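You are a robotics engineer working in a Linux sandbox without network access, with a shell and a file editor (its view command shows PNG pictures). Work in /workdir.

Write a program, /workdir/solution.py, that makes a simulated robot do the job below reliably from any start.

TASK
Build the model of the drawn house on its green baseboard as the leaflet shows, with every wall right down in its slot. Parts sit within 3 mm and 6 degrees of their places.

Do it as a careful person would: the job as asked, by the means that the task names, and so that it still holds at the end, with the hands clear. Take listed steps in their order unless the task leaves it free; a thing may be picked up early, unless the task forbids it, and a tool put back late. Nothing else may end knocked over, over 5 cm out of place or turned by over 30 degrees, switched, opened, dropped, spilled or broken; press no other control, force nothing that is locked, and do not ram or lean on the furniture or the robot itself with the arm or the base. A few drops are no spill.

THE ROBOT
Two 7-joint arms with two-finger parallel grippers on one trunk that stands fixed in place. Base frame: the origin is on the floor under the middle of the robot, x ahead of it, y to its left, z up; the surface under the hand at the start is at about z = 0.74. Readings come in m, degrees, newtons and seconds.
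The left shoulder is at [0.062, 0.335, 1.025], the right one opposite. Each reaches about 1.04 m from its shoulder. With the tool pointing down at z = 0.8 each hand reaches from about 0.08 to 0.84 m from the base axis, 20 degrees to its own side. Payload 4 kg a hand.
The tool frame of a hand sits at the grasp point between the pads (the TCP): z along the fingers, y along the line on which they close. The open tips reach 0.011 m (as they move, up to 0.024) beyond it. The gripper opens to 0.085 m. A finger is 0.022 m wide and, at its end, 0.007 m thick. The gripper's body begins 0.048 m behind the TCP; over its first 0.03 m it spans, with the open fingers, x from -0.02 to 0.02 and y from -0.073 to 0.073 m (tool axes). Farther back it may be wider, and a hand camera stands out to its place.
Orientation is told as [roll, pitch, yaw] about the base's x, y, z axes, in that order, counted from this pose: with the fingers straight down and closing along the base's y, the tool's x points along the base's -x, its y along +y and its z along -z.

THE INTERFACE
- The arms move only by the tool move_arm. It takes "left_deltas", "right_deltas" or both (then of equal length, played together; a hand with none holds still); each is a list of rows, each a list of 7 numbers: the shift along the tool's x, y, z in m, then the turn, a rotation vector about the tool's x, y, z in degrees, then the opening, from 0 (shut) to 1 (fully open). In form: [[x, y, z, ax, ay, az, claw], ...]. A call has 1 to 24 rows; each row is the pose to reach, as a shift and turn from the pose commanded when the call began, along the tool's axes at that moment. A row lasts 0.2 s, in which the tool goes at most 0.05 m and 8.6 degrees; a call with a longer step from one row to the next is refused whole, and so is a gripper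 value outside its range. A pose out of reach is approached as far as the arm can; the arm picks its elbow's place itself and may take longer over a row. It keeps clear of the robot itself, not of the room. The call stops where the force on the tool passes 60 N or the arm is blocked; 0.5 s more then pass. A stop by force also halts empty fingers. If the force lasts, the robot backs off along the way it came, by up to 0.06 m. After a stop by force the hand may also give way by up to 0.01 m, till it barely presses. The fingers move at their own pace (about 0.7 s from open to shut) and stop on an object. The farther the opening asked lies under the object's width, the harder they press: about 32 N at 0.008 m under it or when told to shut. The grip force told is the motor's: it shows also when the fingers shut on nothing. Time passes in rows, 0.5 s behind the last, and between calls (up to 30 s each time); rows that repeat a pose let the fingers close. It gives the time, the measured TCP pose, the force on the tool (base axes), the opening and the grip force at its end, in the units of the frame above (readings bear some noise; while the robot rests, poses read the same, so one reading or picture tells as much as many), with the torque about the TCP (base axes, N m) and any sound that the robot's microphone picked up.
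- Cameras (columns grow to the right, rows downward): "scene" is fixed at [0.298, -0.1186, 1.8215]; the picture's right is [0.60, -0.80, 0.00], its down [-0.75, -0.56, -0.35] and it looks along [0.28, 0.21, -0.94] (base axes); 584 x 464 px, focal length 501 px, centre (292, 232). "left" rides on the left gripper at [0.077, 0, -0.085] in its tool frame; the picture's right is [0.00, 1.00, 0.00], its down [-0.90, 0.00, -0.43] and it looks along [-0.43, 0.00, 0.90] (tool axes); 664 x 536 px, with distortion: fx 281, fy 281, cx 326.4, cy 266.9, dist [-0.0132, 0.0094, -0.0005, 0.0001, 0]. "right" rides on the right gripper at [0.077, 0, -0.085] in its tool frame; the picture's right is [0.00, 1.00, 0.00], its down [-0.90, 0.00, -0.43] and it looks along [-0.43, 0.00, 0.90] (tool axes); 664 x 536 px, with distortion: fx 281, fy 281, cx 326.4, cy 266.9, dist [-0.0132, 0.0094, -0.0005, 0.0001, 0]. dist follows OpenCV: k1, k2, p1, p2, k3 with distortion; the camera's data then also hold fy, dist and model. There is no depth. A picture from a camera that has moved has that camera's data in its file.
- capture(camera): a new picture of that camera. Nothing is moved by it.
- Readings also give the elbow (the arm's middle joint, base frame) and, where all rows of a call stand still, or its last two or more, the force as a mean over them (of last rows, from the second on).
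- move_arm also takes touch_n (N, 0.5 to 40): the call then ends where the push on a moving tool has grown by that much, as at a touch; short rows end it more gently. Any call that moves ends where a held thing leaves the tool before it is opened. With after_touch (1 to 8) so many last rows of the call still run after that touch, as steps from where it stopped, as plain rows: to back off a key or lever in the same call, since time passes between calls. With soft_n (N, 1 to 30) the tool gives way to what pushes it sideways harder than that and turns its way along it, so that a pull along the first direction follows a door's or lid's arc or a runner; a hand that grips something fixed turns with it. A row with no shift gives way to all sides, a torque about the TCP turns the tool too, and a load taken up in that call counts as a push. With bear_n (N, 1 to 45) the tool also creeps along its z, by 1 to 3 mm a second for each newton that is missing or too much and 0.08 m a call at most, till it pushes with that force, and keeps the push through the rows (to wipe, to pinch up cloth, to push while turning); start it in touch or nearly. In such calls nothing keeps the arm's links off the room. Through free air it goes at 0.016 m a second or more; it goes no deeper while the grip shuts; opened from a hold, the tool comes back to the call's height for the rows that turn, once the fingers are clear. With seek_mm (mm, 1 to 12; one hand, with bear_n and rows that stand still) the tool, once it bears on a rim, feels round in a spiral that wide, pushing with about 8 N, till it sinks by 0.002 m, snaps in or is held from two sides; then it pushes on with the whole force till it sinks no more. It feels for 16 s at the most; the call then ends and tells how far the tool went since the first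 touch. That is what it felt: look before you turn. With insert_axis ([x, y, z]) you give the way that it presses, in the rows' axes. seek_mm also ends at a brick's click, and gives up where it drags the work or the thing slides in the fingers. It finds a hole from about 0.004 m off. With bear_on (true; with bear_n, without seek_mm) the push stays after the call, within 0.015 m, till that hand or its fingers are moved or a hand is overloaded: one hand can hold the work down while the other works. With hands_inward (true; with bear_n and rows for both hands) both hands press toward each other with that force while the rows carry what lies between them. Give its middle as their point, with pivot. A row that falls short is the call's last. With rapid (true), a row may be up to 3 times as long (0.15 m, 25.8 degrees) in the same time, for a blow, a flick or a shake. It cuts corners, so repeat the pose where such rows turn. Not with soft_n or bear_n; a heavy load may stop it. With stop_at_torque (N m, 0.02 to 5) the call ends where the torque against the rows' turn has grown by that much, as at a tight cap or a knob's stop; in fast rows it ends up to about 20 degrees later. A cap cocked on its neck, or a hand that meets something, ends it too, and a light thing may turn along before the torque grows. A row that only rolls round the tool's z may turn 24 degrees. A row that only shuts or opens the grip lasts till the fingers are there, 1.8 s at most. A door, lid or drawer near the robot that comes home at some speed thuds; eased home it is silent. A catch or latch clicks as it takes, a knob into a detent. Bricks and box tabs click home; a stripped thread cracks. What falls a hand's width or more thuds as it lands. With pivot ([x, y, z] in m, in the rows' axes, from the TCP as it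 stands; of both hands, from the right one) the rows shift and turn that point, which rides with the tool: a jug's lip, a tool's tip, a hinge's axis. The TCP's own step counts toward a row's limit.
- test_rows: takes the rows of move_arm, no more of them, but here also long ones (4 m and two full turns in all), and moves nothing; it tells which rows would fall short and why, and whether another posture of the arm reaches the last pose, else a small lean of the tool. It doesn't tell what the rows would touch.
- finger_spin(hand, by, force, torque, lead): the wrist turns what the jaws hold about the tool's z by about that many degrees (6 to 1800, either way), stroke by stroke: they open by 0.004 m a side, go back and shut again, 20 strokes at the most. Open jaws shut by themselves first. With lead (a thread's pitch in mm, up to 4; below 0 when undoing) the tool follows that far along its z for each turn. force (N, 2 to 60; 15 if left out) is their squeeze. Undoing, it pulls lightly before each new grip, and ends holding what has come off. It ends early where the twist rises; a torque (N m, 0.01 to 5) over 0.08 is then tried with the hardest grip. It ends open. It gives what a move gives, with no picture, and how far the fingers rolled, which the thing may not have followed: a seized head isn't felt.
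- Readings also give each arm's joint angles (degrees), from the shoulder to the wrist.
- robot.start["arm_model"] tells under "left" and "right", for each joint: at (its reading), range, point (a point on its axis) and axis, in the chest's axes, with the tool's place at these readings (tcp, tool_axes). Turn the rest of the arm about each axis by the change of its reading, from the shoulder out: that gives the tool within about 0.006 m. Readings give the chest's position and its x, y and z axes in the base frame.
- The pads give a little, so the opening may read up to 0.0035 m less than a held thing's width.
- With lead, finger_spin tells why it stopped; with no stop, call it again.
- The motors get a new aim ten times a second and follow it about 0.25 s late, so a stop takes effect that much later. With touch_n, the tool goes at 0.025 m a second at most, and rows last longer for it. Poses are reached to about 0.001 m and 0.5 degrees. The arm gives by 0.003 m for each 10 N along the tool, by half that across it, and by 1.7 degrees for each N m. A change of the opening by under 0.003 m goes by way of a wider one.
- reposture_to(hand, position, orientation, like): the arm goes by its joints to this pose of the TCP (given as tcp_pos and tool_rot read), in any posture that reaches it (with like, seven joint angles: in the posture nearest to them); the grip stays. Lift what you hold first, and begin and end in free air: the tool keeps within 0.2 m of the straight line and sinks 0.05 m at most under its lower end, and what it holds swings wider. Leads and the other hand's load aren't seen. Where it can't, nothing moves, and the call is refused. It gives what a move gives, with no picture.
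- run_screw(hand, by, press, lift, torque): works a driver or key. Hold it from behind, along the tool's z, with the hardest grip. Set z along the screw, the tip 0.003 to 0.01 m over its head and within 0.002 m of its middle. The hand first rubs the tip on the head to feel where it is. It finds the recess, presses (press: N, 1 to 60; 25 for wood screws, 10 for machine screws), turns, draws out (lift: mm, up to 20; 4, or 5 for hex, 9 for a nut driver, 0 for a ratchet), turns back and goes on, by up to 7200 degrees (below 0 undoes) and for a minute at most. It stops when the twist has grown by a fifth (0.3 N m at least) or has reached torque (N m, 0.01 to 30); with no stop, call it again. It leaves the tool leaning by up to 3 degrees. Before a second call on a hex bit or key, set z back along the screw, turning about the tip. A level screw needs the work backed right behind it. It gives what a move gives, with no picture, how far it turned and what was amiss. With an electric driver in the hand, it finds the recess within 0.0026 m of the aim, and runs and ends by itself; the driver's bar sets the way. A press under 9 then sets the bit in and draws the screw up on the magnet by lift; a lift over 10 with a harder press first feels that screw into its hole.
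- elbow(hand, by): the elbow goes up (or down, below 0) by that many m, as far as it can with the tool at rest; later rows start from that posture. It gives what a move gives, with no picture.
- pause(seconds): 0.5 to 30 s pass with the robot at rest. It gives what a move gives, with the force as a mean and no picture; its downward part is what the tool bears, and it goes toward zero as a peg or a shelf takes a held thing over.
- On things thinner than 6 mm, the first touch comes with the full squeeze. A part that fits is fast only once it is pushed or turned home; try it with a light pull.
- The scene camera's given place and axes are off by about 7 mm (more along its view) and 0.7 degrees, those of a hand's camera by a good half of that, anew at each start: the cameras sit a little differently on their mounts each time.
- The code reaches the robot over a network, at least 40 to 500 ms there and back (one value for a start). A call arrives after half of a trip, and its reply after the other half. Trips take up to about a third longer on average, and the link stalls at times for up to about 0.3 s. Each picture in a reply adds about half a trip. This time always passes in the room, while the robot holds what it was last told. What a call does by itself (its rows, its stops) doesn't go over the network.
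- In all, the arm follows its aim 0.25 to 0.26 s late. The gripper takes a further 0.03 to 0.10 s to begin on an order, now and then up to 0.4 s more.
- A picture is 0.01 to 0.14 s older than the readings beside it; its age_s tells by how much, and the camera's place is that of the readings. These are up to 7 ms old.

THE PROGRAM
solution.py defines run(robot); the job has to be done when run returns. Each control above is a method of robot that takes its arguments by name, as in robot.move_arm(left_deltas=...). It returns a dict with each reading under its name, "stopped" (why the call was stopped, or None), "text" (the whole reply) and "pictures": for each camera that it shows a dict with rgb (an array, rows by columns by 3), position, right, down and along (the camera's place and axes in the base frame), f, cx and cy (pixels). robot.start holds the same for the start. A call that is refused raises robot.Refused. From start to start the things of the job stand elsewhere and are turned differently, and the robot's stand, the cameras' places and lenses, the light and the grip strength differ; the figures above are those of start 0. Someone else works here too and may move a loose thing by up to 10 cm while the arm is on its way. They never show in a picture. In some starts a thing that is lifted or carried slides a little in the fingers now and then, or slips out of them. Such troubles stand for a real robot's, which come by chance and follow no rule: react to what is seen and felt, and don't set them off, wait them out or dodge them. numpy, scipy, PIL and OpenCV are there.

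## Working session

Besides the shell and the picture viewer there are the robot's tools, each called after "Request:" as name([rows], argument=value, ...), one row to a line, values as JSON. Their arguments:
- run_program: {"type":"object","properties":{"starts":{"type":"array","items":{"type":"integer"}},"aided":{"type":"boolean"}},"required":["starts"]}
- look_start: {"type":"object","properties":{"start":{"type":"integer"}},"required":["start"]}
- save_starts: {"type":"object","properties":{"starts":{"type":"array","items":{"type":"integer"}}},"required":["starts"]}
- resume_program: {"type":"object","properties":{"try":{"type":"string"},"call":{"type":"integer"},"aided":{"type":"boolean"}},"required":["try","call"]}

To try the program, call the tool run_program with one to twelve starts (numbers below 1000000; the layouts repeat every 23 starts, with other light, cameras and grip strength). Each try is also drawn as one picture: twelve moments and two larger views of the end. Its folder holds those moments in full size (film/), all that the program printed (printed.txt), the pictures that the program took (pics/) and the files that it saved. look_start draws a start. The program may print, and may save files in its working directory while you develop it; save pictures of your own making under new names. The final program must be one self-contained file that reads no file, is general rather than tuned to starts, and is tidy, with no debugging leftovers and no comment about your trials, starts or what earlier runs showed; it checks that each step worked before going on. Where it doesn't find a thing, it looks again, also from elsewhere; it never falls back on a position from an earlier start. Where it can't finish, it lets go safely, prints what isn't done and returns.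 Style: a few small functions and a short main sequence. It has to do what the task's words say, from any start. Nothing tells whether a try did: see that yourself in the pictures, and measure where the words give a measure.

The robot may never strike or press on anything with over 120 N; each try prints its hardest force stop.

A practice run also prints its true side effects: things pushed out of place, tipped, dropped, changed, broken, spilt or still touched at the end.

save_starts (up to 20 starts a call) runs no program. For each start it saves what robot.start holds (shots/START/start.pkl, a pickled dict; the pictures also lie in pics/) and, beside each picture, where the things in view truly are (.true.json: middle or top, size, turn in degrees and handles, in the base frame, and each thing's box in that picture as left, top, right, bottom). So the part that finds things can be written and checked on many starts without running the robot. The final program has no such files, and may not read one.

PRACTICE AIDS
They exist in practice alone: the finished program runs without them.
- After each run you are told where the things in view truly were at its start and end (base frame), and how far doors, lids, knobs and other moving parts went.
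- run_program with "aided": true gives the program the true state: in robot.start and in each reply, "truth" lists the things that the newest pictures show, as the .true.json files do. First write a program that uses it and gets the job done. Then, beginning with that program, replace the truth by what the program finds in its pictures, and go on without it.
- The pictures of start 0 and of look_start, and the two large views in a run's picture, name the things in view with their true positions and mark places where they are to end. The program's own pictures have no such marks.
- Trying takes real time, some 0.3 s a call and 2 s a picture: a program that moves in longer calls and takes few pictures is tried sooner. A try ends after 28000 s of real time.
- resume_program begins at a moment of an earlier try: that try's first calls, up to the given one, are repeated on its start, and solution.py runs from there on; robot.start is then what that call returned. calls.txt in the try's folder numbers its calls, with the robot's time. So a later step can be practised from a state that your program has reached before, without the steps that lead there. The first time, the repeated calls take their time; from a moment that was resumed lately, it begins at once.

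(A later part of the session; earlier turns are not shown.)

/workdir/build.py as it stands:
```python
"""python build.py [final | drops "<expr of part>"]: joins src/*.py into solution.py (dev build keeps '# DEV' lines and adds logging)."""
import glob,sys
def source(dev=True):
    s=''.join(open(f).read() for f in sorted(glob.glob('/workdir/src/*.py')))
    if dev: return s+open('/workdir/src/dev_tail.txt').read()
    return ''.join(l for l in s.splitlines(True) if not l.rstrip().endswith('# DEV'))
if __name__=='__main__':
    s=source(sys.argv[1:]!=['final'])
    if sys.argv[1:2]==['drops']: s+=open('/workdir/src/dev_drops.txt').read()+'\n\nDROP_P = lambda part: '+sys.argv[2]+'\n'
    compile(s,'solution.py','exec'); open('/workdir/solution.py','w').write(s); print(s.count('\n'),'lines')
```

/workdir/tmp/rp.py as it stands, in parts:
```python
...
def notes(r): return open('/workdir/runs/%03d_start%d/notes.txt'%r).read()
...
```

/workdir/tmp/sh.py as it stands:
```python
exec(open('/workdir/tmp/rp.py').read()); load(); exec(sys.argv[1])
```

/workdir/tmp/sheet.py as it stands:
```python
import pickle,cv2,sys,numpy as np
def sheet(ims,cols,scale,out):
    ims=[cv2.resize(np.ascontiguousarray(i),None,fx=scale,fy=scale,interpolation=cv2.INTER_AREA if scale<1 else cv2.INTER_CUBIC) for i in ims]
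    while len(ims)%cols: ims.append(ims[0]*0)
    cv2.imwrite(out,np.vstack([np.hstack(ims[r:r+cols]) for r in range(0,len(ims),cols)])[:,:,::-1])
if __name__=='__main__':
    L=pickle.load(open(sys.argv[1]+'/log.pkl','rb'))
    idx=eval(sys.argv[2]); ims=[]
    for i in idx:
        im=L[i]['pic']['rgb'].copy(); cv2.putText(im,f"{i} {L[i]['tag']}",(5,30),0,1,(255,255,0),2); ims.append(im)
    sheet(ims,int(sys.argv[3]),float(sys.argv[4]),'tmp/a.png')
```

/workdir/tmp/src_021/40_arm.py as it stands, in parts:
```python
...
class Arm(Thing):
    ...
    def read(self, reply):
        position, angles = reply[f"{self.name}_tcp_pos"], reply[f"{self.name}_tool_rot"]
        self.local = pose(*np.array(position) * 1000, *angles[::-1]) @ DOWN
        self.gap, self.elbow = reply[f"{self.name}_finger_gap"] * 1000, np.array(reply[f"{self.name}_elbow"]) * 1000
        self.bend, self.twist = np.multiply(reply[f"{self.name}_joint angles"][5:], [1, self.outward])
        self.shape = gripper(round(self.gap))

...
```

```bash
cd /workdir && python - <<'E'
import glob,re,collections,numpy as np
S=collections.defaultdict(list)
for d in sorted(glob.glob('runs/01[5-9]_*')+glob.glob('runs/02*')):
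    try: L=open(d+'/notes.txt').read().split('\n')
    except: continue
    for l in L:
        m=re.match(r' *(\d+) relocate (baseboard|wall rack|column holder) (\d\.\d\d)',l)
        if m: S[m[2]].append((float(m[3]),d[5:],int(m[1])))
for k,v in S.items():
    a=np.array([x[0] for x in v]); print(k,len(a),np.percentile(a,[0,.5,1,2,5,10,50]).round(2)); print('  ',[x for x in sorted(v)[:22]])
E
grep -n -A12 "drag" runs/021_start114/notes.txt | grep -E "drag|push end|>>|fallen|relocate baseb" | cut -c1-200 | head -60
```

```text
baseboard 1851 [0.5  0.64 0.67 0.7  0.74 0.78 0.88]
   [(0.5, '016_start70', 780), (0.54, '021_start114', 861), (0.58, '016_start70', 777), (0.58, '020_start99', 42), (0.59, '021_start114', 453), (0.62, '019_start89', 440), (0.62, '020_start108', 446), (0.63, '021_start115', 292), (0.63, '021_start115', 491), (0.64, '019_start88', 42), (0.64, '021_start114', 457), (0.65, '019_start89', 446), (0.65, '021_start114', 867), (0.65, '021_start114', 889), (0.66, '021_start114', 1144), (0.67, '019_start90', 462), (0.67, '019_start91', 352), (0.67, '020_start108', 41), (0.67, '021_start114', 906), (0.67, '021_start114', 1150), (0.67, '021_start128', 42), (0.68, '019_start81', 42)]
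wall rack 380 [0.64 0.73 0.77 0.8  0.84 0.86 0.94]
   [(0.64, '021_start133', 116), (0.68, '021_start113', 289), (0.74, '021_start113', 293), (0.75, '021_start128', 96), (0.77, '021_start113', 297), (0.77, '021_start129', 219), (0.78, '021_start128', 115), (0.8, '019_start81', 111), (0.8, '021_start117', 284), (0.8, '021_start129', 91), (0.81, '019_start82', 92), (0.81, '019_start86', 169), (0.81, '020_start100', 93), (0.81, '020_start104', 111), (0.82, '016_start74', 85), (0.82, '021_start128', 187), (0.83, '016_start71', 86), (0.83, '016_start77', 93), (0.83, '021_start133', 247), (0.84, '019_start81', 290), (0.84, '019_start88', 151), (0.85, '016_start75', 116)]
column holder 59 [0.78 0.79 0.79 0.8  0.85 0.87 0.93]
   [(0.78, '020_start108', 260), (0.8, '016_start75', 330), (0.82, '019_start84', 371), (0.85, '021_start114', 398), (0.87, '019_start82', 455), (0.87, '019_start91', 289), (0.87, '020_start102', 293), (0.87, '021_start117', 346), (0.87, '021_start129', 308), (0.88, '021_start120', 259), (0.89, '019_start82', 435), (0.89, '019_start91', 361), (0.89, '020_start99', 285), (0.9, '016_start72', 353), (0.9, '016_start74', 281), (0.91, '016_start73', 313), (0.91, '020_start102', 269), (0.91, '020_start104', 279), (0.91, '021_start113', 386), (0.91, '021_start115', 350), (0.91, '021_start129', 328), (0.91, '021_start133', 350)]
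178: 426 drag left column left [729.54 -4.80 788.78 -175.36 -21.53 -23.09] [715.99 49.54 788.78 -175.36 -21.53 -23.09]
179- 431 push end [-0.75 -0.01 -1.15 -0.20 0.10 -0.39] expected [711.46 93.13 765.01] -166.11
180- 441 fallen left column 0.90 [708.45 86.16 764.72] [-12.69 31.84 24.72] up [0.16 0.99 -0.04]
181- 449 fallen left column 0.93 [708.41 85.73 765.50] [-0.03 -0.43 25.50] up [0.00 1.00 0.00]
182- 453 relocate baseboard 0.59 [685.44 -22.09 740.00 0.00 0.00 109.22]
184- 457 relocate baseboard 0.64 [683.48 -16.48 740.00 0.00 0.00 109.27]
186- 462 relocate baseboard 0.88 [680.90 -8.81 740.00 0.00 0.00 109.30]
188- 466 relocate baseboard 0.86 [680.83 -9.04 740.00 0.00 0.00 109.33]
190- 466 fallen staircase 0.06 [635.23 46.50 774.32] [-7.39 18.12 34.32] up [-0.99 -0.03 -0.16]
192: 466 drag left column left [726.96 40.21 789.27 -168.77 -45.22 -22.22] [698.96 88.71 789.27 -168.77 -45.22 -22.22]
193- 472    >> 1132.70 stopped in row 11 (left hand): touch [0.30 -0.80 -0.70]
194- 472 push end [-0.45 25.48 -0.98 -0.28 0.20 0.29] expected [696.74 130.14 765.50] 179.18
195- 482 fallen left column 0.82 [696.77 102.94 764.34] [-10.14 11.49 24.34] up [0.05 1.00 -0.04]
196- 490 fallen left column 0.92 [696.65 103.04 764.80] [-0.12 0.10 24.80] up [-0.19 0.98 -0.04]
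197- 494 relocate baseboard 0.74 [675.82 6.49 740.00 0.00 0.00 113.06]
199- 498 relocate baseboard 0.89 [675.55 6.15 740.00 0.00 0.00 113.00]
201- 503 relocate baseboard 0.85 [675.57 6.30 740.00 0.00 0.00 113.10]
204: 503 drag left column left [719.33 59.54 786.54 -161.78 78.91 0.00] [697.16 87.90 786.54 -161.78 78.91 0.00]
205- 509    >> 1279.40 stopped in row 5 (left hand): touch [0.00 0.10 1.30]
206- 509 push end [28.19 3.07 -1.76 -0.00 0.40 0.10] expected [685.54 128.70 764.80] -166.88
207- 519 fallen left column 0.86 [692.71 107.16 765.50] [-3.94 4.12 25.50] up [0.00 1.00 0.00]
208- 527 fallen left column 0.85 [692.58 107.25 764.70] [-0.13 0.09 24.70] up [-0.19 0.98 -0.03]
210: 527 drag left column left [715.21 63.73 786.44 170.19 58.60 -0.00] [693.05 92.10 786.44 170.19 58.60 -0.00]
211- 532    >> 1365.00 stopped in row 6 (left hand): touch [-0.20 -0.30 0.50]
212- 532 push end [-1.47 23.08 -0.96 -0.20 0.20 -0.40] expected [681.51 132.90 764.70] -167.11
213- 542 fallen left column 0.97 [687.26 112.20 765.50] [-5.32 4.95 25.50] up [0.00 1.00 0.00]
214- 550 fallen left column 0.90 [687.27 112.24 765.50] [0.01 0.05 25.50] up [0.00 1.00 0.00]
216: 550 drag left column left [709.29 68.53 787.23 170.19 58.60 -0.00] [687.13 96.90 787.23 170.19 58.60 -0.00]
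217- 555    >> 1452.70 stopped in row 6 (left hand): touch [-0.50 -0.70 0.40]
218- 555 push end [-0.25 23.66 -0.87 -0.20 0.10 0.20] expected [676.74 137.81 765.50] -170.11
219- 565 fallen left column 0.97 [684.38 114.75 764.26] [-2.89 2.51 24.26] up [0.08 1.00 -0.04]
220- 573 fallen left column 0.80 [684.60 115.17 765.50] [0.22 0.41 25.50] up [0.00 1.00 0.00]
222: 573 drag left column left [710.21 73.86 787.23 165.69 70.33 -0.00] [684.31 98.87 787.23 165.69 70.33 -0.00]
223- 578    >> 1535.20 stopped in row 7 (left hand): touch [0.10 -0.60 0.20]
224- 578 push end [-0.79 21.60 -0.57 -0.10 -0.30 -0.10] expected [672.76 138.69 765.50] -173.86
226- 590 fallen left column 0.90 [679.93 117.64 764.38] [-4.67 2.47 24.38] up [0.17 0.98 -0.04]
227- 598 fallen left column 0.87 [679.79 117.03 765.50] [-0.14 -0.61 25.50] up [-0.00 1.00 0.00]
229: 598 drag left column left [699.00 71.67 787.23 178.66 21.94 -0.00] [685.45 126.00 787.23 178.66 21.94 -0.00]
230- 603    >> 1624.30 stopped in row 5 (left hand): touch [0.60 -0.50 0.00]
231- 603 push end [-1.02 48.91 0.03 -0.30 0.20 0.30] expected [657.26 156.91 765.50] -134.52
232- 613 fallen left column 0.94 [678.46 121.45 765.50] [1.53 -0.63 25.50] up [0.00 1.00 0.00]
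233- 621 fallen left column 0.94 [678.52 121.48 764.22] [0.06 0.03 24.22] up [0.00 1.00 -0.04]
235: 621 drag left column left [700.38 77.69 785.95 170.19 58.60 -0.00] [665.91 121.82 785.95 170.19 58.60 -0.00]
236- 626    >> 1707.90 stopped in row 4 (left hand): touch [0.30 -0.80 0.10]
237- 626 push end [-2.83 48.44 -1.45 -0.50 0.30 0.10] expected [664.55 162.49 764.22] 173.61
238- 636 fallen left column 0.93 [675.82 123.03 764.55] [-1.62 -1.60 24.55] up [-0.04 1.00 -0.03]
239- 644 fallen left column 0.94 [675.93 123.07 765.50] [0.11 0.04 25.50] up [-0.00 1.00 0.00]
241: 644 drag left column left [695.48 77.93 787.23 178.66 21.94 -0.00] [681.93 132.27 787.23 178.66 21.94 -0.00]
242- 649    >> 1788.50 stopped in row 5 (left hand): touch [-0.10 -0.40 -0.10]
243- 649 push end [-0.31 49.46 -0.87 -0.50 0.20 0.10] expected [653.12 162.30 765.50] -132.13
244- 659 fallen left column 0.93 [675.44 125.00 764.50] [2.21 -2.73 24.50] up [-0.06 1.00 -0.04]
245- 667 fallen left column 0.99 [675.43 125.22 764.44] [-0.01 0.22 24.44] up [0.03 1.00 -0.04]
247: 667 drag left column left [704.74 86.71 786.18 160.38 81.72 -0.00] [675.61 107.87 786.18 160.38 81.72 -0.00]
248- 672 push end [-0.04 1.25 -0.42 -0.00 0.10 0.30] expected [662.25 146.50 764.44] -175.90
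249- 682 fallen left column 0.72 [661.37 120.25 764.02] [-14.06 -4.97 24.02] up [0.07 1.00 -0.04]
250- 690 fallen left column 0.81 [661.53 120.44 764.75] [0.16 0.20 24.75] up [0.07 1.00 -0.04]
252: 690 drag left column left [643.74 157.91 788.53 127.80 111.10 -16.83] [679.38 152.90 788.53 127.80 111.10 -16.83]
253- 695    >> 1964.40 stopped in row 6 (left hand): touch [-1.10 -0.30 -0.20]
254- 695 push end [-1.40 -21.69 -2.40 0.25 -0.10 0.19] expected [675.00 120.61 764.75] 127.89
255- 705 fallen left column 0.76 [669.69 119.41 764.42] [8.16 -1.03 24.42] up [-0.18 0.98 -0.03]
```

```bash
cd /workdir && grep -B9 -A3 MISHAP runs/021_start120/notes.txt | grep -B9 -A3 "missed" | cut -c1-220; echo; grep -B7 -A4 "not where" runs/021_start133/notes.txt | cut -c1-220; echo;  grep -B7 -A4 "met some" runs/021_start115/notes.txt | cut -c1-220
```

```text
 279 relocate column holder 0.93 [549.61 134.72 740.00 0.00 0.00 81.92]
 279 relocate right column 0.82 [24.95 -0.02 6.79 -0.15 0.02 -0.00]
 282 at grip [0.23 -0.97 1.59 0.03 0.35 -0.08] 14.30
 285 MISHAP DEV DROP 8/6
 298 fallen right column 1.11 [746.86 180.70 764.34] [37.28 20.64 24.34] up [0.02 1.00 -0.05]
 306 fallen right column 1.10 [746.84 180.95 765.50] [-0.02 0.25 25.50] up [0.00 1.00 0.00]
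 306 plan right column left w 12 final False cost 10.98 lean 15.00 [556.19 44.05 747.50 87.75 -23.51 -23.51]
 308 relocate right column 0.71 [748.82 148.89 765.50 3.42 -125.70 -125.70]
 311 at grip [-1.02 2.76 -5.17 -0.10 -0.20 0.02] 0.00
 311 MISHAP the fingers missed the right column
 324 fallen right column 1.18 [746.67 179.17 764.36] [39.27 2.40 24.36] up [0.02 1.00 -0.05]
 332 fallen right column 1.33 [746.50 179.21 765.50] [-0.16 0.04 25.50] up [0.00 1.00 0.00]
 332 plan right column left w 12 final False cost 11.31 lean 7.50 [556.19 44.05 747.50 87.75 -23.51 -23.51]
 334 relocate right column 0.76 [739.97 147.88 765.50 12.69 120.96 120.96]
 337    >> 874.40 stopped in row 3 (left hand): the held thing left the tool; the commanded pose is now the measured one [-0.10 0.90 -0.70]
 337 at grip [1.53 -1.78 -2.68 -0.15 -0.10 -0.38] 0.00
 337 MISHAP the fingers missed the right column
 350 fallen right column 1.27 [759.29 170.43 764.60] [52.28 -5.01 24.60] up [0.18 0.98 -0.04]
 358 fallen right column 1.21 [759.04 170.38 764.85] [-0.24 -0.06 24.85] up [0.05 1.00 -0.04]
 358 plan right column left w 12 final False cost 14.61 lean 20.29 [540.00 19.61 747.50 0.00 127.28 127.28]

 240 down [-0.52 0.13 0.37 -0.09 -0.04 0.27]
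 245 relocate baseboard 0.94 [693.93 -44.34 740.00 -0.00 -0.00 -93.38]
 245 relocate long plain wall 0.97 [61.71 64.06 11.10 -0.07 0.01 -0.00]
 245 placed long plain wall [-0.29 0.06 0.10 -0.07 0.01 -0.00]
 245 plan wing end wall left w 8 final True cost 0.26 lean 10.64 [734.12 59.47 751.00 0.00 0.00 -3.38]
 247 relocate wall rack 0.83 [611.86 266.19 740.00 0.00 0.00 -80.71]
 247 relocate wing end wall 0.37 [61.01 -25.67 7.05 -0.24 -2.93 -0.01]
 247 MISHAP the wing end wall is not where it was
 257 fallen wing end wall 0.97 [567.31 197.34 758.00] [-29.72 -4.62 18.00] up [-0.00 1.00 -0.00]
 265 fallen wing end wall 1.16 [567.75 197.36 758.00] [0.44 0.01 18.00] up [0.00 1.00 0.00]
 265 plan wing end wall left w 34 final False cost 12.22 lean 0.00 [603.98 71.84 744.00 52.38 -90.73 -90.73]
 267 relocate wing end wall 0.85 [598.83 202.53 758.00 73.41 -62.41 -62.41]

 319 plan wing back wall left w 8 final True cost 0.18 lean 0.00 [736.43 165.68 751.00 0.00 0.00 88.04]
 322 relocate wall rack 0.94 [662.89 382.82 740.00 -0.00 -0.00 -90.94]
 322 relocate wing back wall 0.95 [-60.98 24.99 6.86 0.00 0.01 -0.02]
 325 at grip [1.92 -0.50 0.28 0.00 0.09 0.14] 7.90
 331 relocate baseboard 0.84 [678.51 117.32 740.00 -0.00 -0.00 -91.90]
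 331 measure wing back wall 0.86 [5.64 -2.54 82.84 -0.47 -0.38 -0.23] slip [1.96 -0.55 0.84 -0.38 -0.41 -0.21] gap 7.90
 332    >> 760.40 stopped in row 9 (left hand): touch [0.70 -0.10 0.10]
 332 MISHAP the wing back wall met something on its way down
 334 plan wing back wall left w 8 final True cost 0.19 lean 0.58 [736.15 165.94 751.00 0.00 0.00 88.10]
 338 relocate baseboard 0.78 [678.62 117.35 740.00 -0.00 -0.00 -91.91]
 338 measure wing back wall 0.84 [2.11 -1.90 81.66 -0.10 0.90 -0.20] slip [-0.62 -0.11 0.26 -0.04 0.74 -0.07] gap 7.90
 341 relocate baseboard 0.71 [678.48 117.36 740.00 -0.00 -0.00 -91.90]
```

```bash
cd /workdir && cat tmp/rp.py && sed -n '/^ 296/,/^ 360/p' runs/021_start115/notes.txt | cut -c1-200 | tail -32
```

```text
"""Offline tools. exec this; load() the source; snaps(run) gives the logged fit snapshots as live objects."""
import sys,os; sys.path[:0]=['/workdir','/workdir/tmp']
import build as builder,glob,copy,pickle
from sheet import sheet
def rundir(n): return glob.glob(f'/workdir/runs/{int(n):03d}_*')[0]
def load(n=None):
    exec(open(rundir(n)+'/solution.py').read() if n else builder.source(),globals())
def draw(v,things,centre=None,half=80,size=480,dots=True):
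    if centre is None: x0=y0=0; sc=1; W,H=664,536
    else: c=v.pixels(centre); x0,y0=c-half; sc=size/2/half; W=H=size
    im=cv2.warpAffine(v.picture['rgb'],np.array([[sc,0,-x0*sc],[0,sc,-y0*sc]],'f8'),(W,H),flags=cv2.INTER_CUBIC)
    if dots:
        e=clear_edges(v,things,things); px=e.pixels; o,w=nearest_edges(v,e,2)
        for u,a,b in zip(px,o,w): cv2.circle(im,tuple(((u-[x0,y0])*sc*16).astype(int)),14 if sc>1 else 8,(0,255,0) if b>.15 and abs(a)<.8 else (255,0,0),-1,cv2.LINE_AA,4)
    return im
_C={}
def rd(r):
    if r not in _C:
        d='/workdir/runs/%03d_start%d'%r; L=pickle.load(open(d+'/log.pkl','rb')); S=pickle.load(open(d+'/snaps.pkl','rb'))
        caps=[i for i,l in enumerate(L) if l[0]=='capture']; fs=sorted(glob.glob(d+'/pics/*.png'),key=lambda f:int(os.path.basename(f).split('_')[0]))
        _C[r]=L,S,dict(zip(caps,fs[len(fs)-len(caps):]))
    return _C[r]
def pic(r,i):
    L,S,files=rd(r); p=dict(next(iter(L[i][2]['pictures'].values()))); p['rgb']=cv2.imread(files[i])[:,:,::-1].copy(); p['call']=i; return p
def live(r,s):
    """views, things, thing for a snapshot"""
    st,pa=make_kit(); N={t.name:t for t in st+pa}
    views=[View(pic(r,i),p,[Body(fingers(hs[0][0]),hs[0][1]),Body(gripper(hs[1][0]),hs[1][1])]) for i,p,hs in s['views']]
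    for n in('left','right'): N[n]=Thing(n,None,None,views[0].hands[0].pose if rd(r)[0][s['views'][0][0]][1]['camera']==n else views[0].hands[1].pose)
    for n,(p,b) in s['things'].items(): N[n].put(p)
    for n,(p,b) in s['things'].items():
        if b: N[n].put(p,N[b])
    return views,[N[n] for n in s['things']],N[s['name']]
def snapat(r,i,name=None): return [s for s in rd(r)[1] if s['i']==i and name in(None,s['name'])][-1]
def show(items,half=60,cols=4,both=True,scale=1,gain=1):
    ims=[]
    for r,i,*name in items:
        views,things,t=live(r,snapat(r,i,*name))
        for v in views:
            for dots in ((0,1) if both else (1,)):
                im=draw(v,things,t.middle if half else None,half,dots=dots)
                if gain!=1: im=np.uint8(255*(im/255)**(1/gain))
                cv2.putText(im,f'{r[1]}:{i}',(5,25),0,.8,(255,255,0),2); ims.append(im)
    sheet(ims,cols,scale,'/workdir/tmp/a.png')
def offline_bench(r,S):
    """a Bench in the state of a snapshot"""
    class R: start=rd(r)[0][0][2]; Refused=KeyError
    b=Bench(R); N={t.name:t for t in b.stands+b.parts+b.arms}
    for a in b.arms: a.read(rd(r)[0][max(j for j in range(S['i']+1) if rd(r)[0][j][0]!='capture')][2])
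    for n,(p,base) in S['things'].items(): N[n].put(p)
    for n,(p,base) in S['things'].items():
        if base: N[n].put(p,N[base])
    b.table=(PLAN[...,0]>b.board.pose[0,3]-270)&(PLAN[...,0]<b.board.pose[0,3]+130)&(abs(PLAN[...,1])<600)
    return b,N[S['name']]
import re
def notes(r): return open('/workdir/runs/%03d_start%d/notes.txt'%r).read()
def raw(r,j,cal=True):
    mounts={m[0]:from_step(np.array(m[1].split(),float)) for m in re.findall(r'calibrate (\w+) \[([^\]]*)\]',notes(r))}
    p=pic(r,j); cam=frame(Rotation.from_matrix(np.c_[p['right'],p['down'],p['along']]).as_matrix(),np.array(p['position'])*1000)
    return View(p,cam@(mounts[rd(r)[0][j][1]['camera']] if cal else np.eye(4)),[Body(fingers(85),cam@inv(LENS))])
def table_of(r):
    i=int([l for l in notes(r).split('\n') if 'recognise wall rack' in l][0].split()[0]); things=live(r,rd(r)[1][0])[1]; T=np.zeros(PLAN.shape[:2],bool)
    for j in [j for j in rd(r)[2] if j<=i][-4:]:
        v=raw(r,j); T|=(v.plan[BLUE]>0)|(paint(v,things,(0,0),T.shape)>0)
    return T
```

```bash
cd /workdir && python tmp/sh.py "show([((21,115),331,'wing back wall'),((21,115),341,'wing back wall')],half=130)
L=rd((21,115))[0]
for j in range(326,343):
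    n,kw,r=L[j]
    if n!='capture': print(j,[k for k in kw],len(list(kw.values())[0]),r['left_tcp_pos'],r['left_tool_rot'],r['left_ft_force'],r['left_torque'],r['stopped'],r['right_tcp_pos'])
" && awk '$1>=330 && $1<=350' runs/021_start115/notes.txt | cut -c1-200
```

```text
326 ['left_deltas'] 4 [0.6883, 0.4441, 0.8222] [0.0, 0.1, -91.1] [-0.3, -0.3, -0.8] [-0.01, 0.04, -0.03] None [0.5251, 0.1021, 0.9026]
327 ['left_deltas'] 24 [0.7282, 0.2278, 0.8923] [-0.1, -0.2, 126.8] [0.5, -0.6, -0.3] [-0.01, 0.01, 0.0] None [0.525, 0.1022, 0.9026]
328 ['left_deltas'] 6 [0.7382, 0.1695, 0.896] [-0.1, -0.1, 88.1] [-0.1, -0.4, -0.6] [0.02, 0.0, -0.01] None [0.5251, 0.1021, 0.9026]
329 ['right_deltas'] 4 [0.7382, 0.1698, 0.8961] [-0.1, 0.0, 88.2] [0.0, -0.5, 0.3] [0.03, 0.0, 0.02] None [0.564, 0.0856, 0.8967]
332 ['left_deltas', 'touch_n'] 14 [0.7363, 0.1641, 0.8662] [0.3, 0.5, 88.2] [0.7, -0.1, 0.1] [-0.03, -0.02, 0.0] stopped in row 9 (left hand): the force on the tool changed by as much as was asked; the commanded pose now lies on the row's line, as far along as the tool got [0.564, 0.0855, 0.8969]
333 ['left_deltas'] 3 [0.738, 0.1646, 0.893] [0.3, 0.5, 88.3] [0.0, 0.8, -0.8] [0.01, -0.04, 0.02] None [0.564, 0.0856, 0.8969]
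334 ['right_deltas'] 1 [0.738, 0.1644, 0.8939] [0.3, 0.5, 88.2] [0.0, -0.3, -0.7] [0.01, 0.04, 0.01] None [0.564, 0.0856, 0.8969]
335 ['left_deltas'] 3 [0.7378, 0.1673, 0.895] [0.3, 0.5, 88.2] [-0.8, 0.4, 0.3] [0.02, 0.0, -0.01] None [0.564, 0.0856, 0.8969]
336 ['right_deltas'] 2 [0.7378, 0.1673, 0.8948] [0.3, 0.5, 88.2] [0.1, 0.5, -1.3] [-0.01, -0.03, -0.01] None [0.5641, 0.0856, 0.8951]
339 ['left_deltas', 'touch_n'] 14 [0.7379, 0.1657, 0.8288] [0.6, -0.3, 88.3] [0.5, 0.2, 1.0] [-0.03, 0.03, -0.05] None [0.5641, 0.0855, 0.8949]
342 ['left_deltas', 'touch_n'] 19 [0.7359, 0.1646, 0.8137] [0.1, -0.9, 88.4] [-0.2, 0.3, 2.7] [-0.12, -0.04, -0.02] None [0.564, 0.0856, 0.895]
 331 relocate baseboard 0.84 [678.51 117.32 740.00 -0.00 -0.00 -91.90]
 331 measure wing back wall 0.86 [5.64 -2.54 82.84 -0.47 -0.38 -0.23] slip [1.96 -0.55 0.84 -0.38 -0.41 -0.21] gap 7.90
 332    >> 760.40 stopped in row 9 (left hand): touch [0.70 -0.10 0.10]
 332 MISHAP the wing back wall met something on its way down
 334 plan wing back wall left w 8 final True cost 0.19 lean 0.58 [736.15 165.94 751.00 0.00 0.00 88.10]
 338 relocate baseboard 0.78 [678.62 117.35 740.00 -0.00 -0.00 -91.91]
 338 measure wing back wall 0.84 [2.11 -1.90 81.66 -0.10 0.90 -0.20] slip [-0.62 -0.11 0.26 -0.04 0.74 -0.07] gap 7.90
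 341 relocate baseboard 0.71 [678.48 117.36 740.00 -0.00 -0.00 -91.90]
 341 measure wing back wall 0.91 [0.32 -1.85 14.62 0.31 0.54 -0.06] slip [-0.33 0.12 -1.06 0.10 0.39 0.09] gap 7.90
 342 down [0.61 -0.25 -0.26 -0.21 -0.19 0.11]
 347 relocate baseboard 0.73 [678.51 117.23 740.00 -0.00 -0.00 -91.90]
 347 relocate wing back wall 0.97 [-50.93 56.02 10.73 0.15 0.05 -179.96]
 347 placed wing back wall [0.43 -0.02 -0.27 -0.03 0.09 0.04]
 347 plan left column left w 15 final True cost 0.09 lean 0.00 [621.88 99.10 751.00 0.00 0.00 -69.40]
 350 relocate column holder 0.91 [474.16 190.93 740.00 -0.00 -0.00 -97.08]
 350 relocate left column 0.83 [-25.06 0.11 7.02 0.07 0.08 0.00]
```

View /workdir/tmp/a.png

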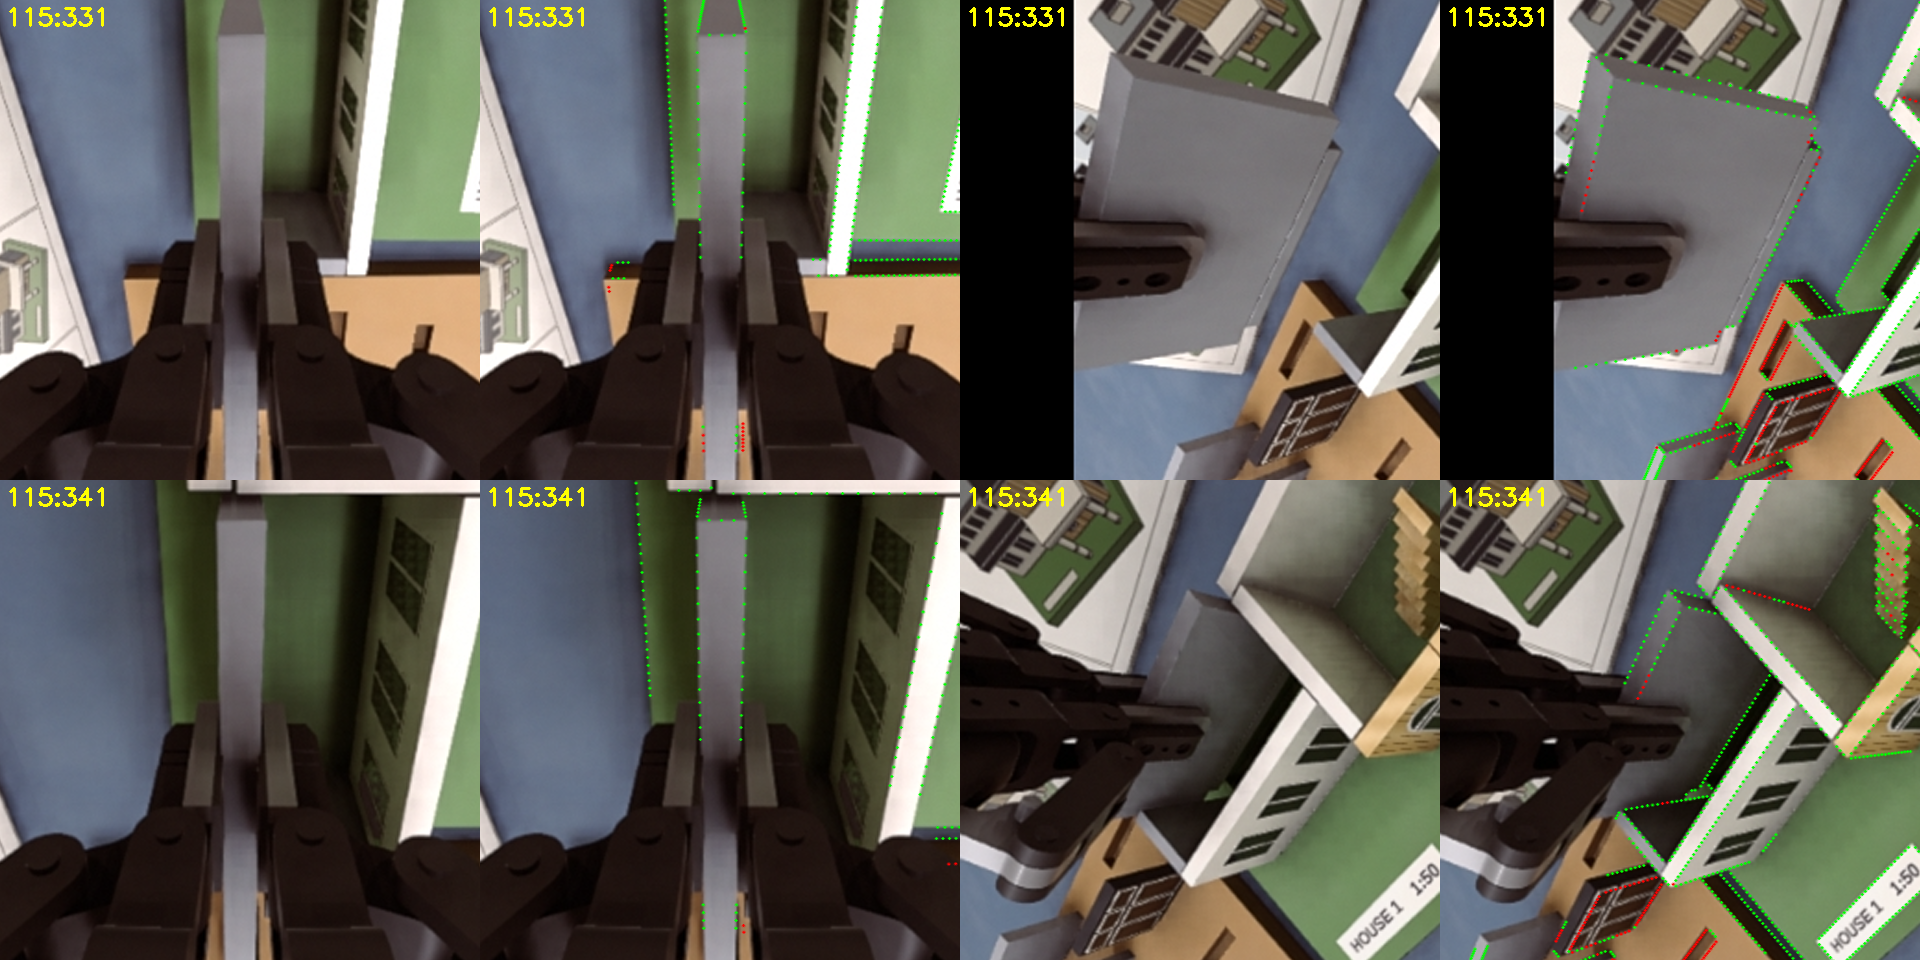

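```bash
cd /workdir && for f in runs/*/notes.txt; do grep -H -A3 " drag " $f | grep -E "drag|push end|>>|fallen" | sed -E 's/runs\///; s/\/notes.txt//' | cut -c1-150 | grep -v 021_start114; done | head -70
```

```text
014_start57:  16 drag long plain wall right [733.15 -146.11 782.00 173.87 46.59 -0.00] [733.15 -296.11 782.00 173.87 46.59 -0.00]
014_start57-  19    >> 573.40 stopped in row 21 (right hand): touch [-0.40 0.00 0.00]
014_start57:  19 drag touch [734.40 -145.60 785.50 -173.72 -46.87 0.19]
014_start57:  20 drag end [732.80 -296.50 771.70 -173.91 -45.95 -0.11]
014_start57-  32 fallen long plain wall 1.10 [737.41 -239.67 744.60] [4.27 16.44 4.60] up [-0.00 1.00 0.01]
014_start57-  40 fallen long plain wall 0.78 [737.99 -239.76 744.69] [0.58 -0.10 4.69] up [0.01 1.00 -0.03]
015_start59:  16 drag wing back wall left [756.10 152.63 795.47 -180.00 0.00 0.00] [756.10 182.63 795.47 -180.00 0.00 0.00]
015_start59-  19    >> 1098.00 stopped in row 23 (left hand): touch [0.60 0.20 1.20]
015_start59:  19 drag touch [756.70 152.90 798.30 179.90 0.00 -0.16]
015_start59:  20 drag end [755.90 181.40 793.80 179.80 -0.00 -0.00]
015_start59-  32 fallen wing back wall 1.02 [757.37 183.07 764.63] [1.28 30.44 24.63] up [-0.30 0.95 -0.09]
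015_start59-  40 fallen wing back wall 1.01 [757.19 183.19 764.97] [-0.19 0.12 24.97] up [-0.30 0.95 -0.09]
016_start70: 232 drag long plain wall left [678.54 218.38 784.60 -180.00 0.00 0.00] [708.54 218.38 784.60 -180.00 0.00 0.00]
016_start70- 235    >> 500.30 stopped in row 22 (left hand): touch [-0.70 -0.10 -0.10]
016_start70: 235 drag touch [677.30 218.00 785.40 -179.90 -0.47 -0.16]
016_start70: 236 drag end [707.60 218.00 783.80 -180.00 0.31 0.31]
016_start70- 248 fallen long plain wall 1.08 [694.50 216.55 755.73] [15.96 -1.83 15.73] up [-0.09 0.97 -0.21]
016_start70- 256 fallen long plain wall 1.03 [694.57 216.50 755.41] [0.07 -0.04 15.41] up [-0.09 0.97 -0.21]
016_start70: 256 drag long plain wall left [694.57 216.50 783.25 -155.88 90.00 0.00] [724.57 216.50 783.25 -155.88 90.00 0.00]
016_start70- 259    >> 569.40 stopped in row 22 (left hand): touch [-0.30 -0.60 1.00]
016_start70: 259 drag touch [695.50 217.50 785.80 156.01 -89.71 -0.21]
016_start70: 260 drag end [724.20 216.60 784.10 155.62 -90.21 -0.29]
016_start70- 272 fallen long plain wall 1.10 [695.61 215.97 755.36] [1.05 -0.53 15.36] up [-0.09 0.98 -0.20]
016_start70- 280 fallen long plain wall 1.03 [695.30 216.12 755.78] [-0.31 0.15 15.78] up [-0.09 0.97 -0.21]
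016_start70: 280 drag long plain wall left [695.30 216.12 783.62 -155.88 90.00 0.00] [725.30 216.12 783.62 -155.88 90.00 0.00]
016_start70- 283    >> 639.70 stopped in row 22 (left hand): touch [-0.70 -0.10 0.40]
016_start70: 283 drag touch [694.60 215.20 785.20 -155.86 89.80 -0.29]
016_start70: 284 drag end [724.70 215.60 783.80 -155.72 90.26 0.35]
016_start70- 296 fallen long plain wall 1.06 [696.84 215.82 755.43] [1.54 -0.30 15.43] up [-0.09 0.97 -0.20]
016_start70- 304 fallen long plain wall 1.02 [696.73 216.03 755.49] [-0.11 0.21 15.49] up [-0.09 0.98 -0.20]
016_start70: 304 drag long plain wall left [696.73 216.03 783.33 -180.00 0.00 0.00] [726.73 216.03 783.33 -180.00 0.00 0.00]
016_start70- 307    >> 709.40 stopped in row 23 (left hand): touch [0.30 0.90 1.30]
016_start70: 307 drag touch [697.00 214.00 783.60 180.00 0.47 -0.00]
016_start70: 308 drag end [727.40 215.90 782.60 -180.00 0.31 0.16]
016_start70- 320 fallen long plain wall 1.00 [698.96 215.09 754.58] [2.23 -0.94 14.58] up [-0.08 0.98 -0.20]
016_start70- 328 fallen long plain wall 0.98 [698.67 215.50 755.31] [-0.28 0.41 15.31] up [-0.08 0.98 -0.20]
016_start70: 328 drag long plain wall left [698.67 215.50 783.14 -180.00 0.00 0.00] [728.67 215.50 783.14 -180.00 0.00 0.00]
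016_start70- 331    >> 777.20 stopped in row 23 (left hand): touch [0.30 -0.50 1.10]
016_start70: 331 drag touch [698.00 215.30 783.60 180.00 -0.00 0.16]
016_start70: 332 drag end [729.30 214.30 782.40 179.90 -0.16 0.16]
016_start70- 344 fallen long plain wall 1.08 [720.13 211.86 754.06] [21.45 -3.64 14.06] up [-0.07 0.98 -0.18]
016_start70- 352 fallen long plain wall 1.01 [720.54 212.43 753.58] [0.41 0.57 13.58] up [-0.07 0.98 -0.18]
016_start70: 352 drag long plain wall left [720.54 212.43 781.39 -180.00 0.00 0.00] [750.54 212.43 781.39 -180.00 0.00 0.00]
016_start70- 355    >> 848.80 stopped in row 23 (left hand): touch [0.30 0.70 0.50]
016_start70: 355 drag touch [720.10 212.60 782.50 -179.90 -0.16 0.00]
016_start70: 356 drag end [749.70 212.80 781.20 -179.90 -0.16 0.16]
016_start70- 368 fallen long plain wall 1.07 [747.30 211.56 752.60] [26.76 -0.87 12.60] up [-0.04 0.98 -0.18]
016_start70- 376 fallen long plain wall 1.04 [747.70 211.88 752.24] [0.40 0.32 12.24] up [-0.04 0.98 -0.18]
016_start71: 414 drag long boarded wall left [623.08 312.45 785.67 -180.00 0.00 0.00] [533.08 312.45 785.67 -180.00 0.00 0.00]
016_start71- 418    >> 941.00 stopped in row 18 (left hand): touch [-1.30 0.30 1.00]
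016_start71: 418 drag touch [623.50 312.70 785.80 -179.90 0.31 0.16]
016_start71: 419 drag end [533.40 311.10 785.50 179.70 0.63 0.79]
016_start71- 431 fallen long boarded wall 1.09 [564.20 311.67 757.90] [-8.88 -0.78 17.90] up [-0.00 1.00 0.06]
016_start71- 439 fallen long boarded wall 1.11 [564.08 311.55 758.30] [-0.12 -0.12 18.30] up [-0.00 1.00 0.06]
016_start71: 439 drag long boarded wall left [564.08 311.55 786.04 -180.00 0.00 0.00] [534.08 311.55 786.04 -180.00 0.00 0.00]
016_start71- 443    >> 1035.20 stopped in row 18 (left hand): touch [-1.20 0.50 1.30]
016_start71: 443 drag touch [564.70 310.90 785.80 180.00 0.00 -0.16]
016_start71: 444 drag end [535.40 311.20 785.80 -180.00 -0.00 -0.63]
016_start71- 456 fallen long boarded wall 1.01 [549.00 311.86 758.05] [-15.08 0.31 18.05] up [-0.00 1.00 0.06]
016_start71- 464 fallen long boarded wall 0.90 [548.82 311.84 757.78] [-0.18 -0.01 17.78] up [-0.00 1.00 0.06]
016_start71: 464 drag long boarded wall left [548.82 311.84 785.52 -180.00 0.00 0.00] [525.86 256.41 785.52 -180.00 0.00 0.00]
016_start71- 468    >> 1124.00 stopped in row 18 (left hand): touch [-0.60 0.40 1.30]
016_start71: 468 drag touch [547.70 312.80 785.70 179.90 -0.16 -0.00]
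016_start71: 469 drag end [526.40 256.20 785.60 -179.90 0.16 -0.31]
016_start71- 481 fallen long boarded wall 0.93 [548.07 304.96 757.78] [6.91 11.59 17.78] up [-0.00 1.00 0.06]
016_start71- 489 fallen long boarded wall 0.95 [547.90 305.02 757.94] [-0.18 0.06 17.94] up [-0.00 1.00 0.06]
016_start71: 489 drag long boarded wall left [547.90 305.02 785.68 -180.00 0.00 0.00] [526.68 326.23 785.68 -180.00 0.00 0.00]
016_start71- 493    >> 1215.80 stopped in row 17 (left hand): touch [-0.10 -1.10 0.80]
016_start71: 493 drag touch [546.30 304.10 785.80 -179.90 0.16 -0.16]
016_start71: 494 drag end [527.70 326.10 785.80 179.80 0.31 0.31]
```

```bash
cd /workdir && for f in runs/*/notes.txt; do grep -H -B1 -A1 " push end " $f | sed -E 's/runs\///; s/\/notes.txt//' | cut -c1-130 | grep -v 021_start114; done | head -50; awk '$1>=690 && $1<=800' runs/021_start114/notes.txt | grep -E "drag|push end|>>|plan|MISHAP" | cut -c1-170
```

```text
017_start60-  16 drag staircase right [785.61 -118.46 771.77 168.77 -45.22 22.22] [757.61 -166.96 771.77 168.77 -45.22 22.22]
017_start60:  21 push end [0.57 0.42 -0.81 -0.05 -0.50 0.19] expected [742.18 -205.97 748.00] -156.18
017_start60-  31 fallen staircase 0.81 [746.95 -203.92 748.00] [-15.23 -32.58 8.00] up [0.00 -1.00 -0.00]
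018_start70-   0 drag long plain wall left [610.52 227.94 784.47 -118.09 135.85 0.00] [695.68 215.97 784.47 -118.09 135.85 0.00]
018_start70:   5 push end [-0.95 -0.09 -0.93 0.00 0.10 -0.00] expected [757.76 207.25 756.73] -9.87
018_start70-  15 fallen long plain wall 1.11 [745.19 208.01 752.80] [27.05 -4.80 12.80] up [-0.06 0.98 -0.17]
019_start84- 199 drag long plain wall left [560.97 111.79 774.52 -180.00 0.00 0.00] [726.97 111.79 774.52 -180.00 0.00 0.00]
019_start84: 205 push end [0.63 -0.31 1.72 -0.10 -0.10 0.10] expected [789.99 111.79 752.78] 1.20
019_start84- 215 fallen long plain wall 0.75 [679.65 107.38 745.09] [-70.34 -4.41 5.09] up [0.00 1.00 0.01]
--
019_start84- 223 drag long plain wall left [610.50 107.25 766.75 -180.00 0.00 0.00] [696.50 107.25 766.75 -180.00 0.00 0.00]
019_start84: 228 push end [-0.30 -0.35 -0.15 0.20 -0.40 0.00] expected [759.51 107.25 745.02] 1.08
019_start84- 238 fallen long plain wall 0.95 [759.15 107.47 744.00] [39.63 0.22 4.00] up [-0.00 1.00 0.00]
--
019_start84- 418 drag right column right [646.34 -249.76 783.60 179.01 18.82 -0.00] [523.09 -275.96 783.60 179.01 18.82 -0.00]
019_start84: 424 push end [0.19 0.59 -1.00 0.00 0.10 -0.40] expected [533.29 -272.54 761.87] 93.62
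019_start84- 434 fallen right column 1.11 [574.21 -204.43 747.50] [4.31 51.98 7.50] up [-0.00 1.00 0.00]
--
019_start84- 442 drag right column left [551.25 -240.22 771.39 -172.79 -33.51 -23.00] [537.77 -206.84 771.39 -172.79 -33.51 -23.00
019_start84: 448 push end [1.40 0.95 -3.15 -0.08 -0.19 -0.10] expected [568.98 -192.62 747.56] 74.89
019_start84- 459 fallen right column 0.90 [570.04 -192.78 747.00] [-4.27 11.46 7.00] up [-0.15 0.99 -0.00]
--
019_start84- 467 drag right column right [616.11 -196.62 768.46 122.76 131.64 -0.00] [560.25 -200.53 768.46 122.76 131.64 -0.00]
019_start84: 472 push end [-0.67 0.00 -0.54 0.00 0.20 -0.40] expected [520.24 -196.31 746.73] 93.71
019_start84- 482 fallen right column 1.15 [518.88 -196.73 747.16] [-41.26 -3.21 7.16] up [-0.19 0.98 -0.01]
--
019_start84- 490 drag right column right [564.51 -199.87 768.96 -179.89 6.28 0.00] [528.60 -197.36 768.96 -179.89 6.28 0.00]
019_start84: 495 push end [0.31 0.02 -0.24 -0.10 -0.20 -0.40] expected [488.84 -194.58 747.23] 93.27
019_start84- 505 fallen right column 1.24 [489.10 -193.43 747.06] [-29.67 3.25 7.06] up [0.19 0.98 -0.01]
019_start86- 580    >> 1799.90 stopped in row 13 (right hand): touch [0.20 0.60 0.40]
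019_start86: 580 push end [0.08 -83.95 -0.73 -0.20 0.00 -0.00] expected [613.08 -116.23 765.50] -5.67
019_start86- 590 fallen left column 0.85 [620.38 -22.57 765.50] [3.13 53.88 25.50] up [-0.00 1.00 -0.00]
--
019_start86- 598 drag left column right [619.85 28.52 789.27 175.36 -21.53 23.09] [579.69 -132.54 789.27 175.36 -21.53 23.09]
019_start86: 604 push end [0.29 -0.24 -1.30 -0.27 -0.20 -0.10] expected [581.95 -177.83 765.50] -12.61
019_start86- 614 fallen left column 0.99 [626.27 -78.08 765.26] [34.65 60.94 25.26] up [-0.11 0.99 0.00]
--
019_start86- 622 drag left column right [609.31 -27.77 789.07 177.44 -9.30 23.36] [603.46 -83.46 789.07 177.44 -9.30 23.36]
019_start86: 627 push end [0.81 0.36 -0.02 0.03 -0.10 -0.10] expected [635.17 -121.54 765.30] 33.07
019_start86- 637 fallen left column 1.00 [631.23 -113.88 764.60] [4.17 -31.51 24.60] up [-0.06 1.00 -0.03]
019_start89- 304 drag wing back wall left [816.12 66.99 778.68 174.78 -6.10 19.85] [690.43 75.78 778.68 174.78 -6.10 19.85]
019_start89: 310 push end [1.04 -0.20 0.21 -0.07 -0.17 -0.09] expected [625.33 78.88 754.69] -2.26
019_start89- 320 fallen wing back wall 0.94 [625.15 73.27 755.64] [-40.07 -2.81 15.64] up [-0.01 0.93 -0.37]
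021_start113- 297 drag wing back wall left [659.56 361.41 792.54 -114.83 123.14 15.12] [623.65 363.92 792.54 -114.83 123.14 15.12]
021_start113: 303 push end [-1.49 0.03 -0.60 0.47 -0.30 -0.10] expected [584.50 372.81 762.76] 91.18
021_start113- 313 fallen wing back wall 1.19 [597.30 372.69 758.00] [-17.13 1.97 18.00] up [-0.00 1.00 -0.00]
--
021_start113- 562    >> 1422.30 stopped in row 11 (left hand): touch [1.20 0.80 2.00]
021_start113: 562 push end [0.55 87.62 -2.38 -0.20 0.00 -0.00] expected [627.95 531.11 761.79] 97.79
021_start113- 572 fallen long upper wall 0.92 [657.00 412.75 758.00] [19.37 -79.55 18.00] up [-0.00 1.00 -0.00]
 690 drag left column left [643.74 157.91 788.53 127.80 111.10 -16.83] [679.38 152.90 788.53 127.80 111.10 -16.83]
 695    >> 1964.40 stopped in row 6 (left hand): touch [-1.10 -0.30 -0.20]
 695 push end [-1.40 -21.69 -2.40 0.25 -0.10 0.19] expected [675.00 120.61 764.75] 127.89
 713 plan left column left w 12 final False cost 5.24 lean 30.00 [680.39 -164.00 747.50 69.28 -69.28 -69.28]
 732 MISHAP the staircase does not sit right
 750 plan left column left w 12 final True cost 5.31 lean 45.00 [709.15 70.47 751.00 0.00 0.00 2.26]
 770 plan right column left w 15 final True cost 0.13 lean 0.00 [674.05 146.85 751.00 0.00 0.00 137.19]
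 794 plan wing deck right w 14 final True cost 0.89 lean 0.00 [667.40 -32.44 807.00 0.00 0.00 114.75]
```

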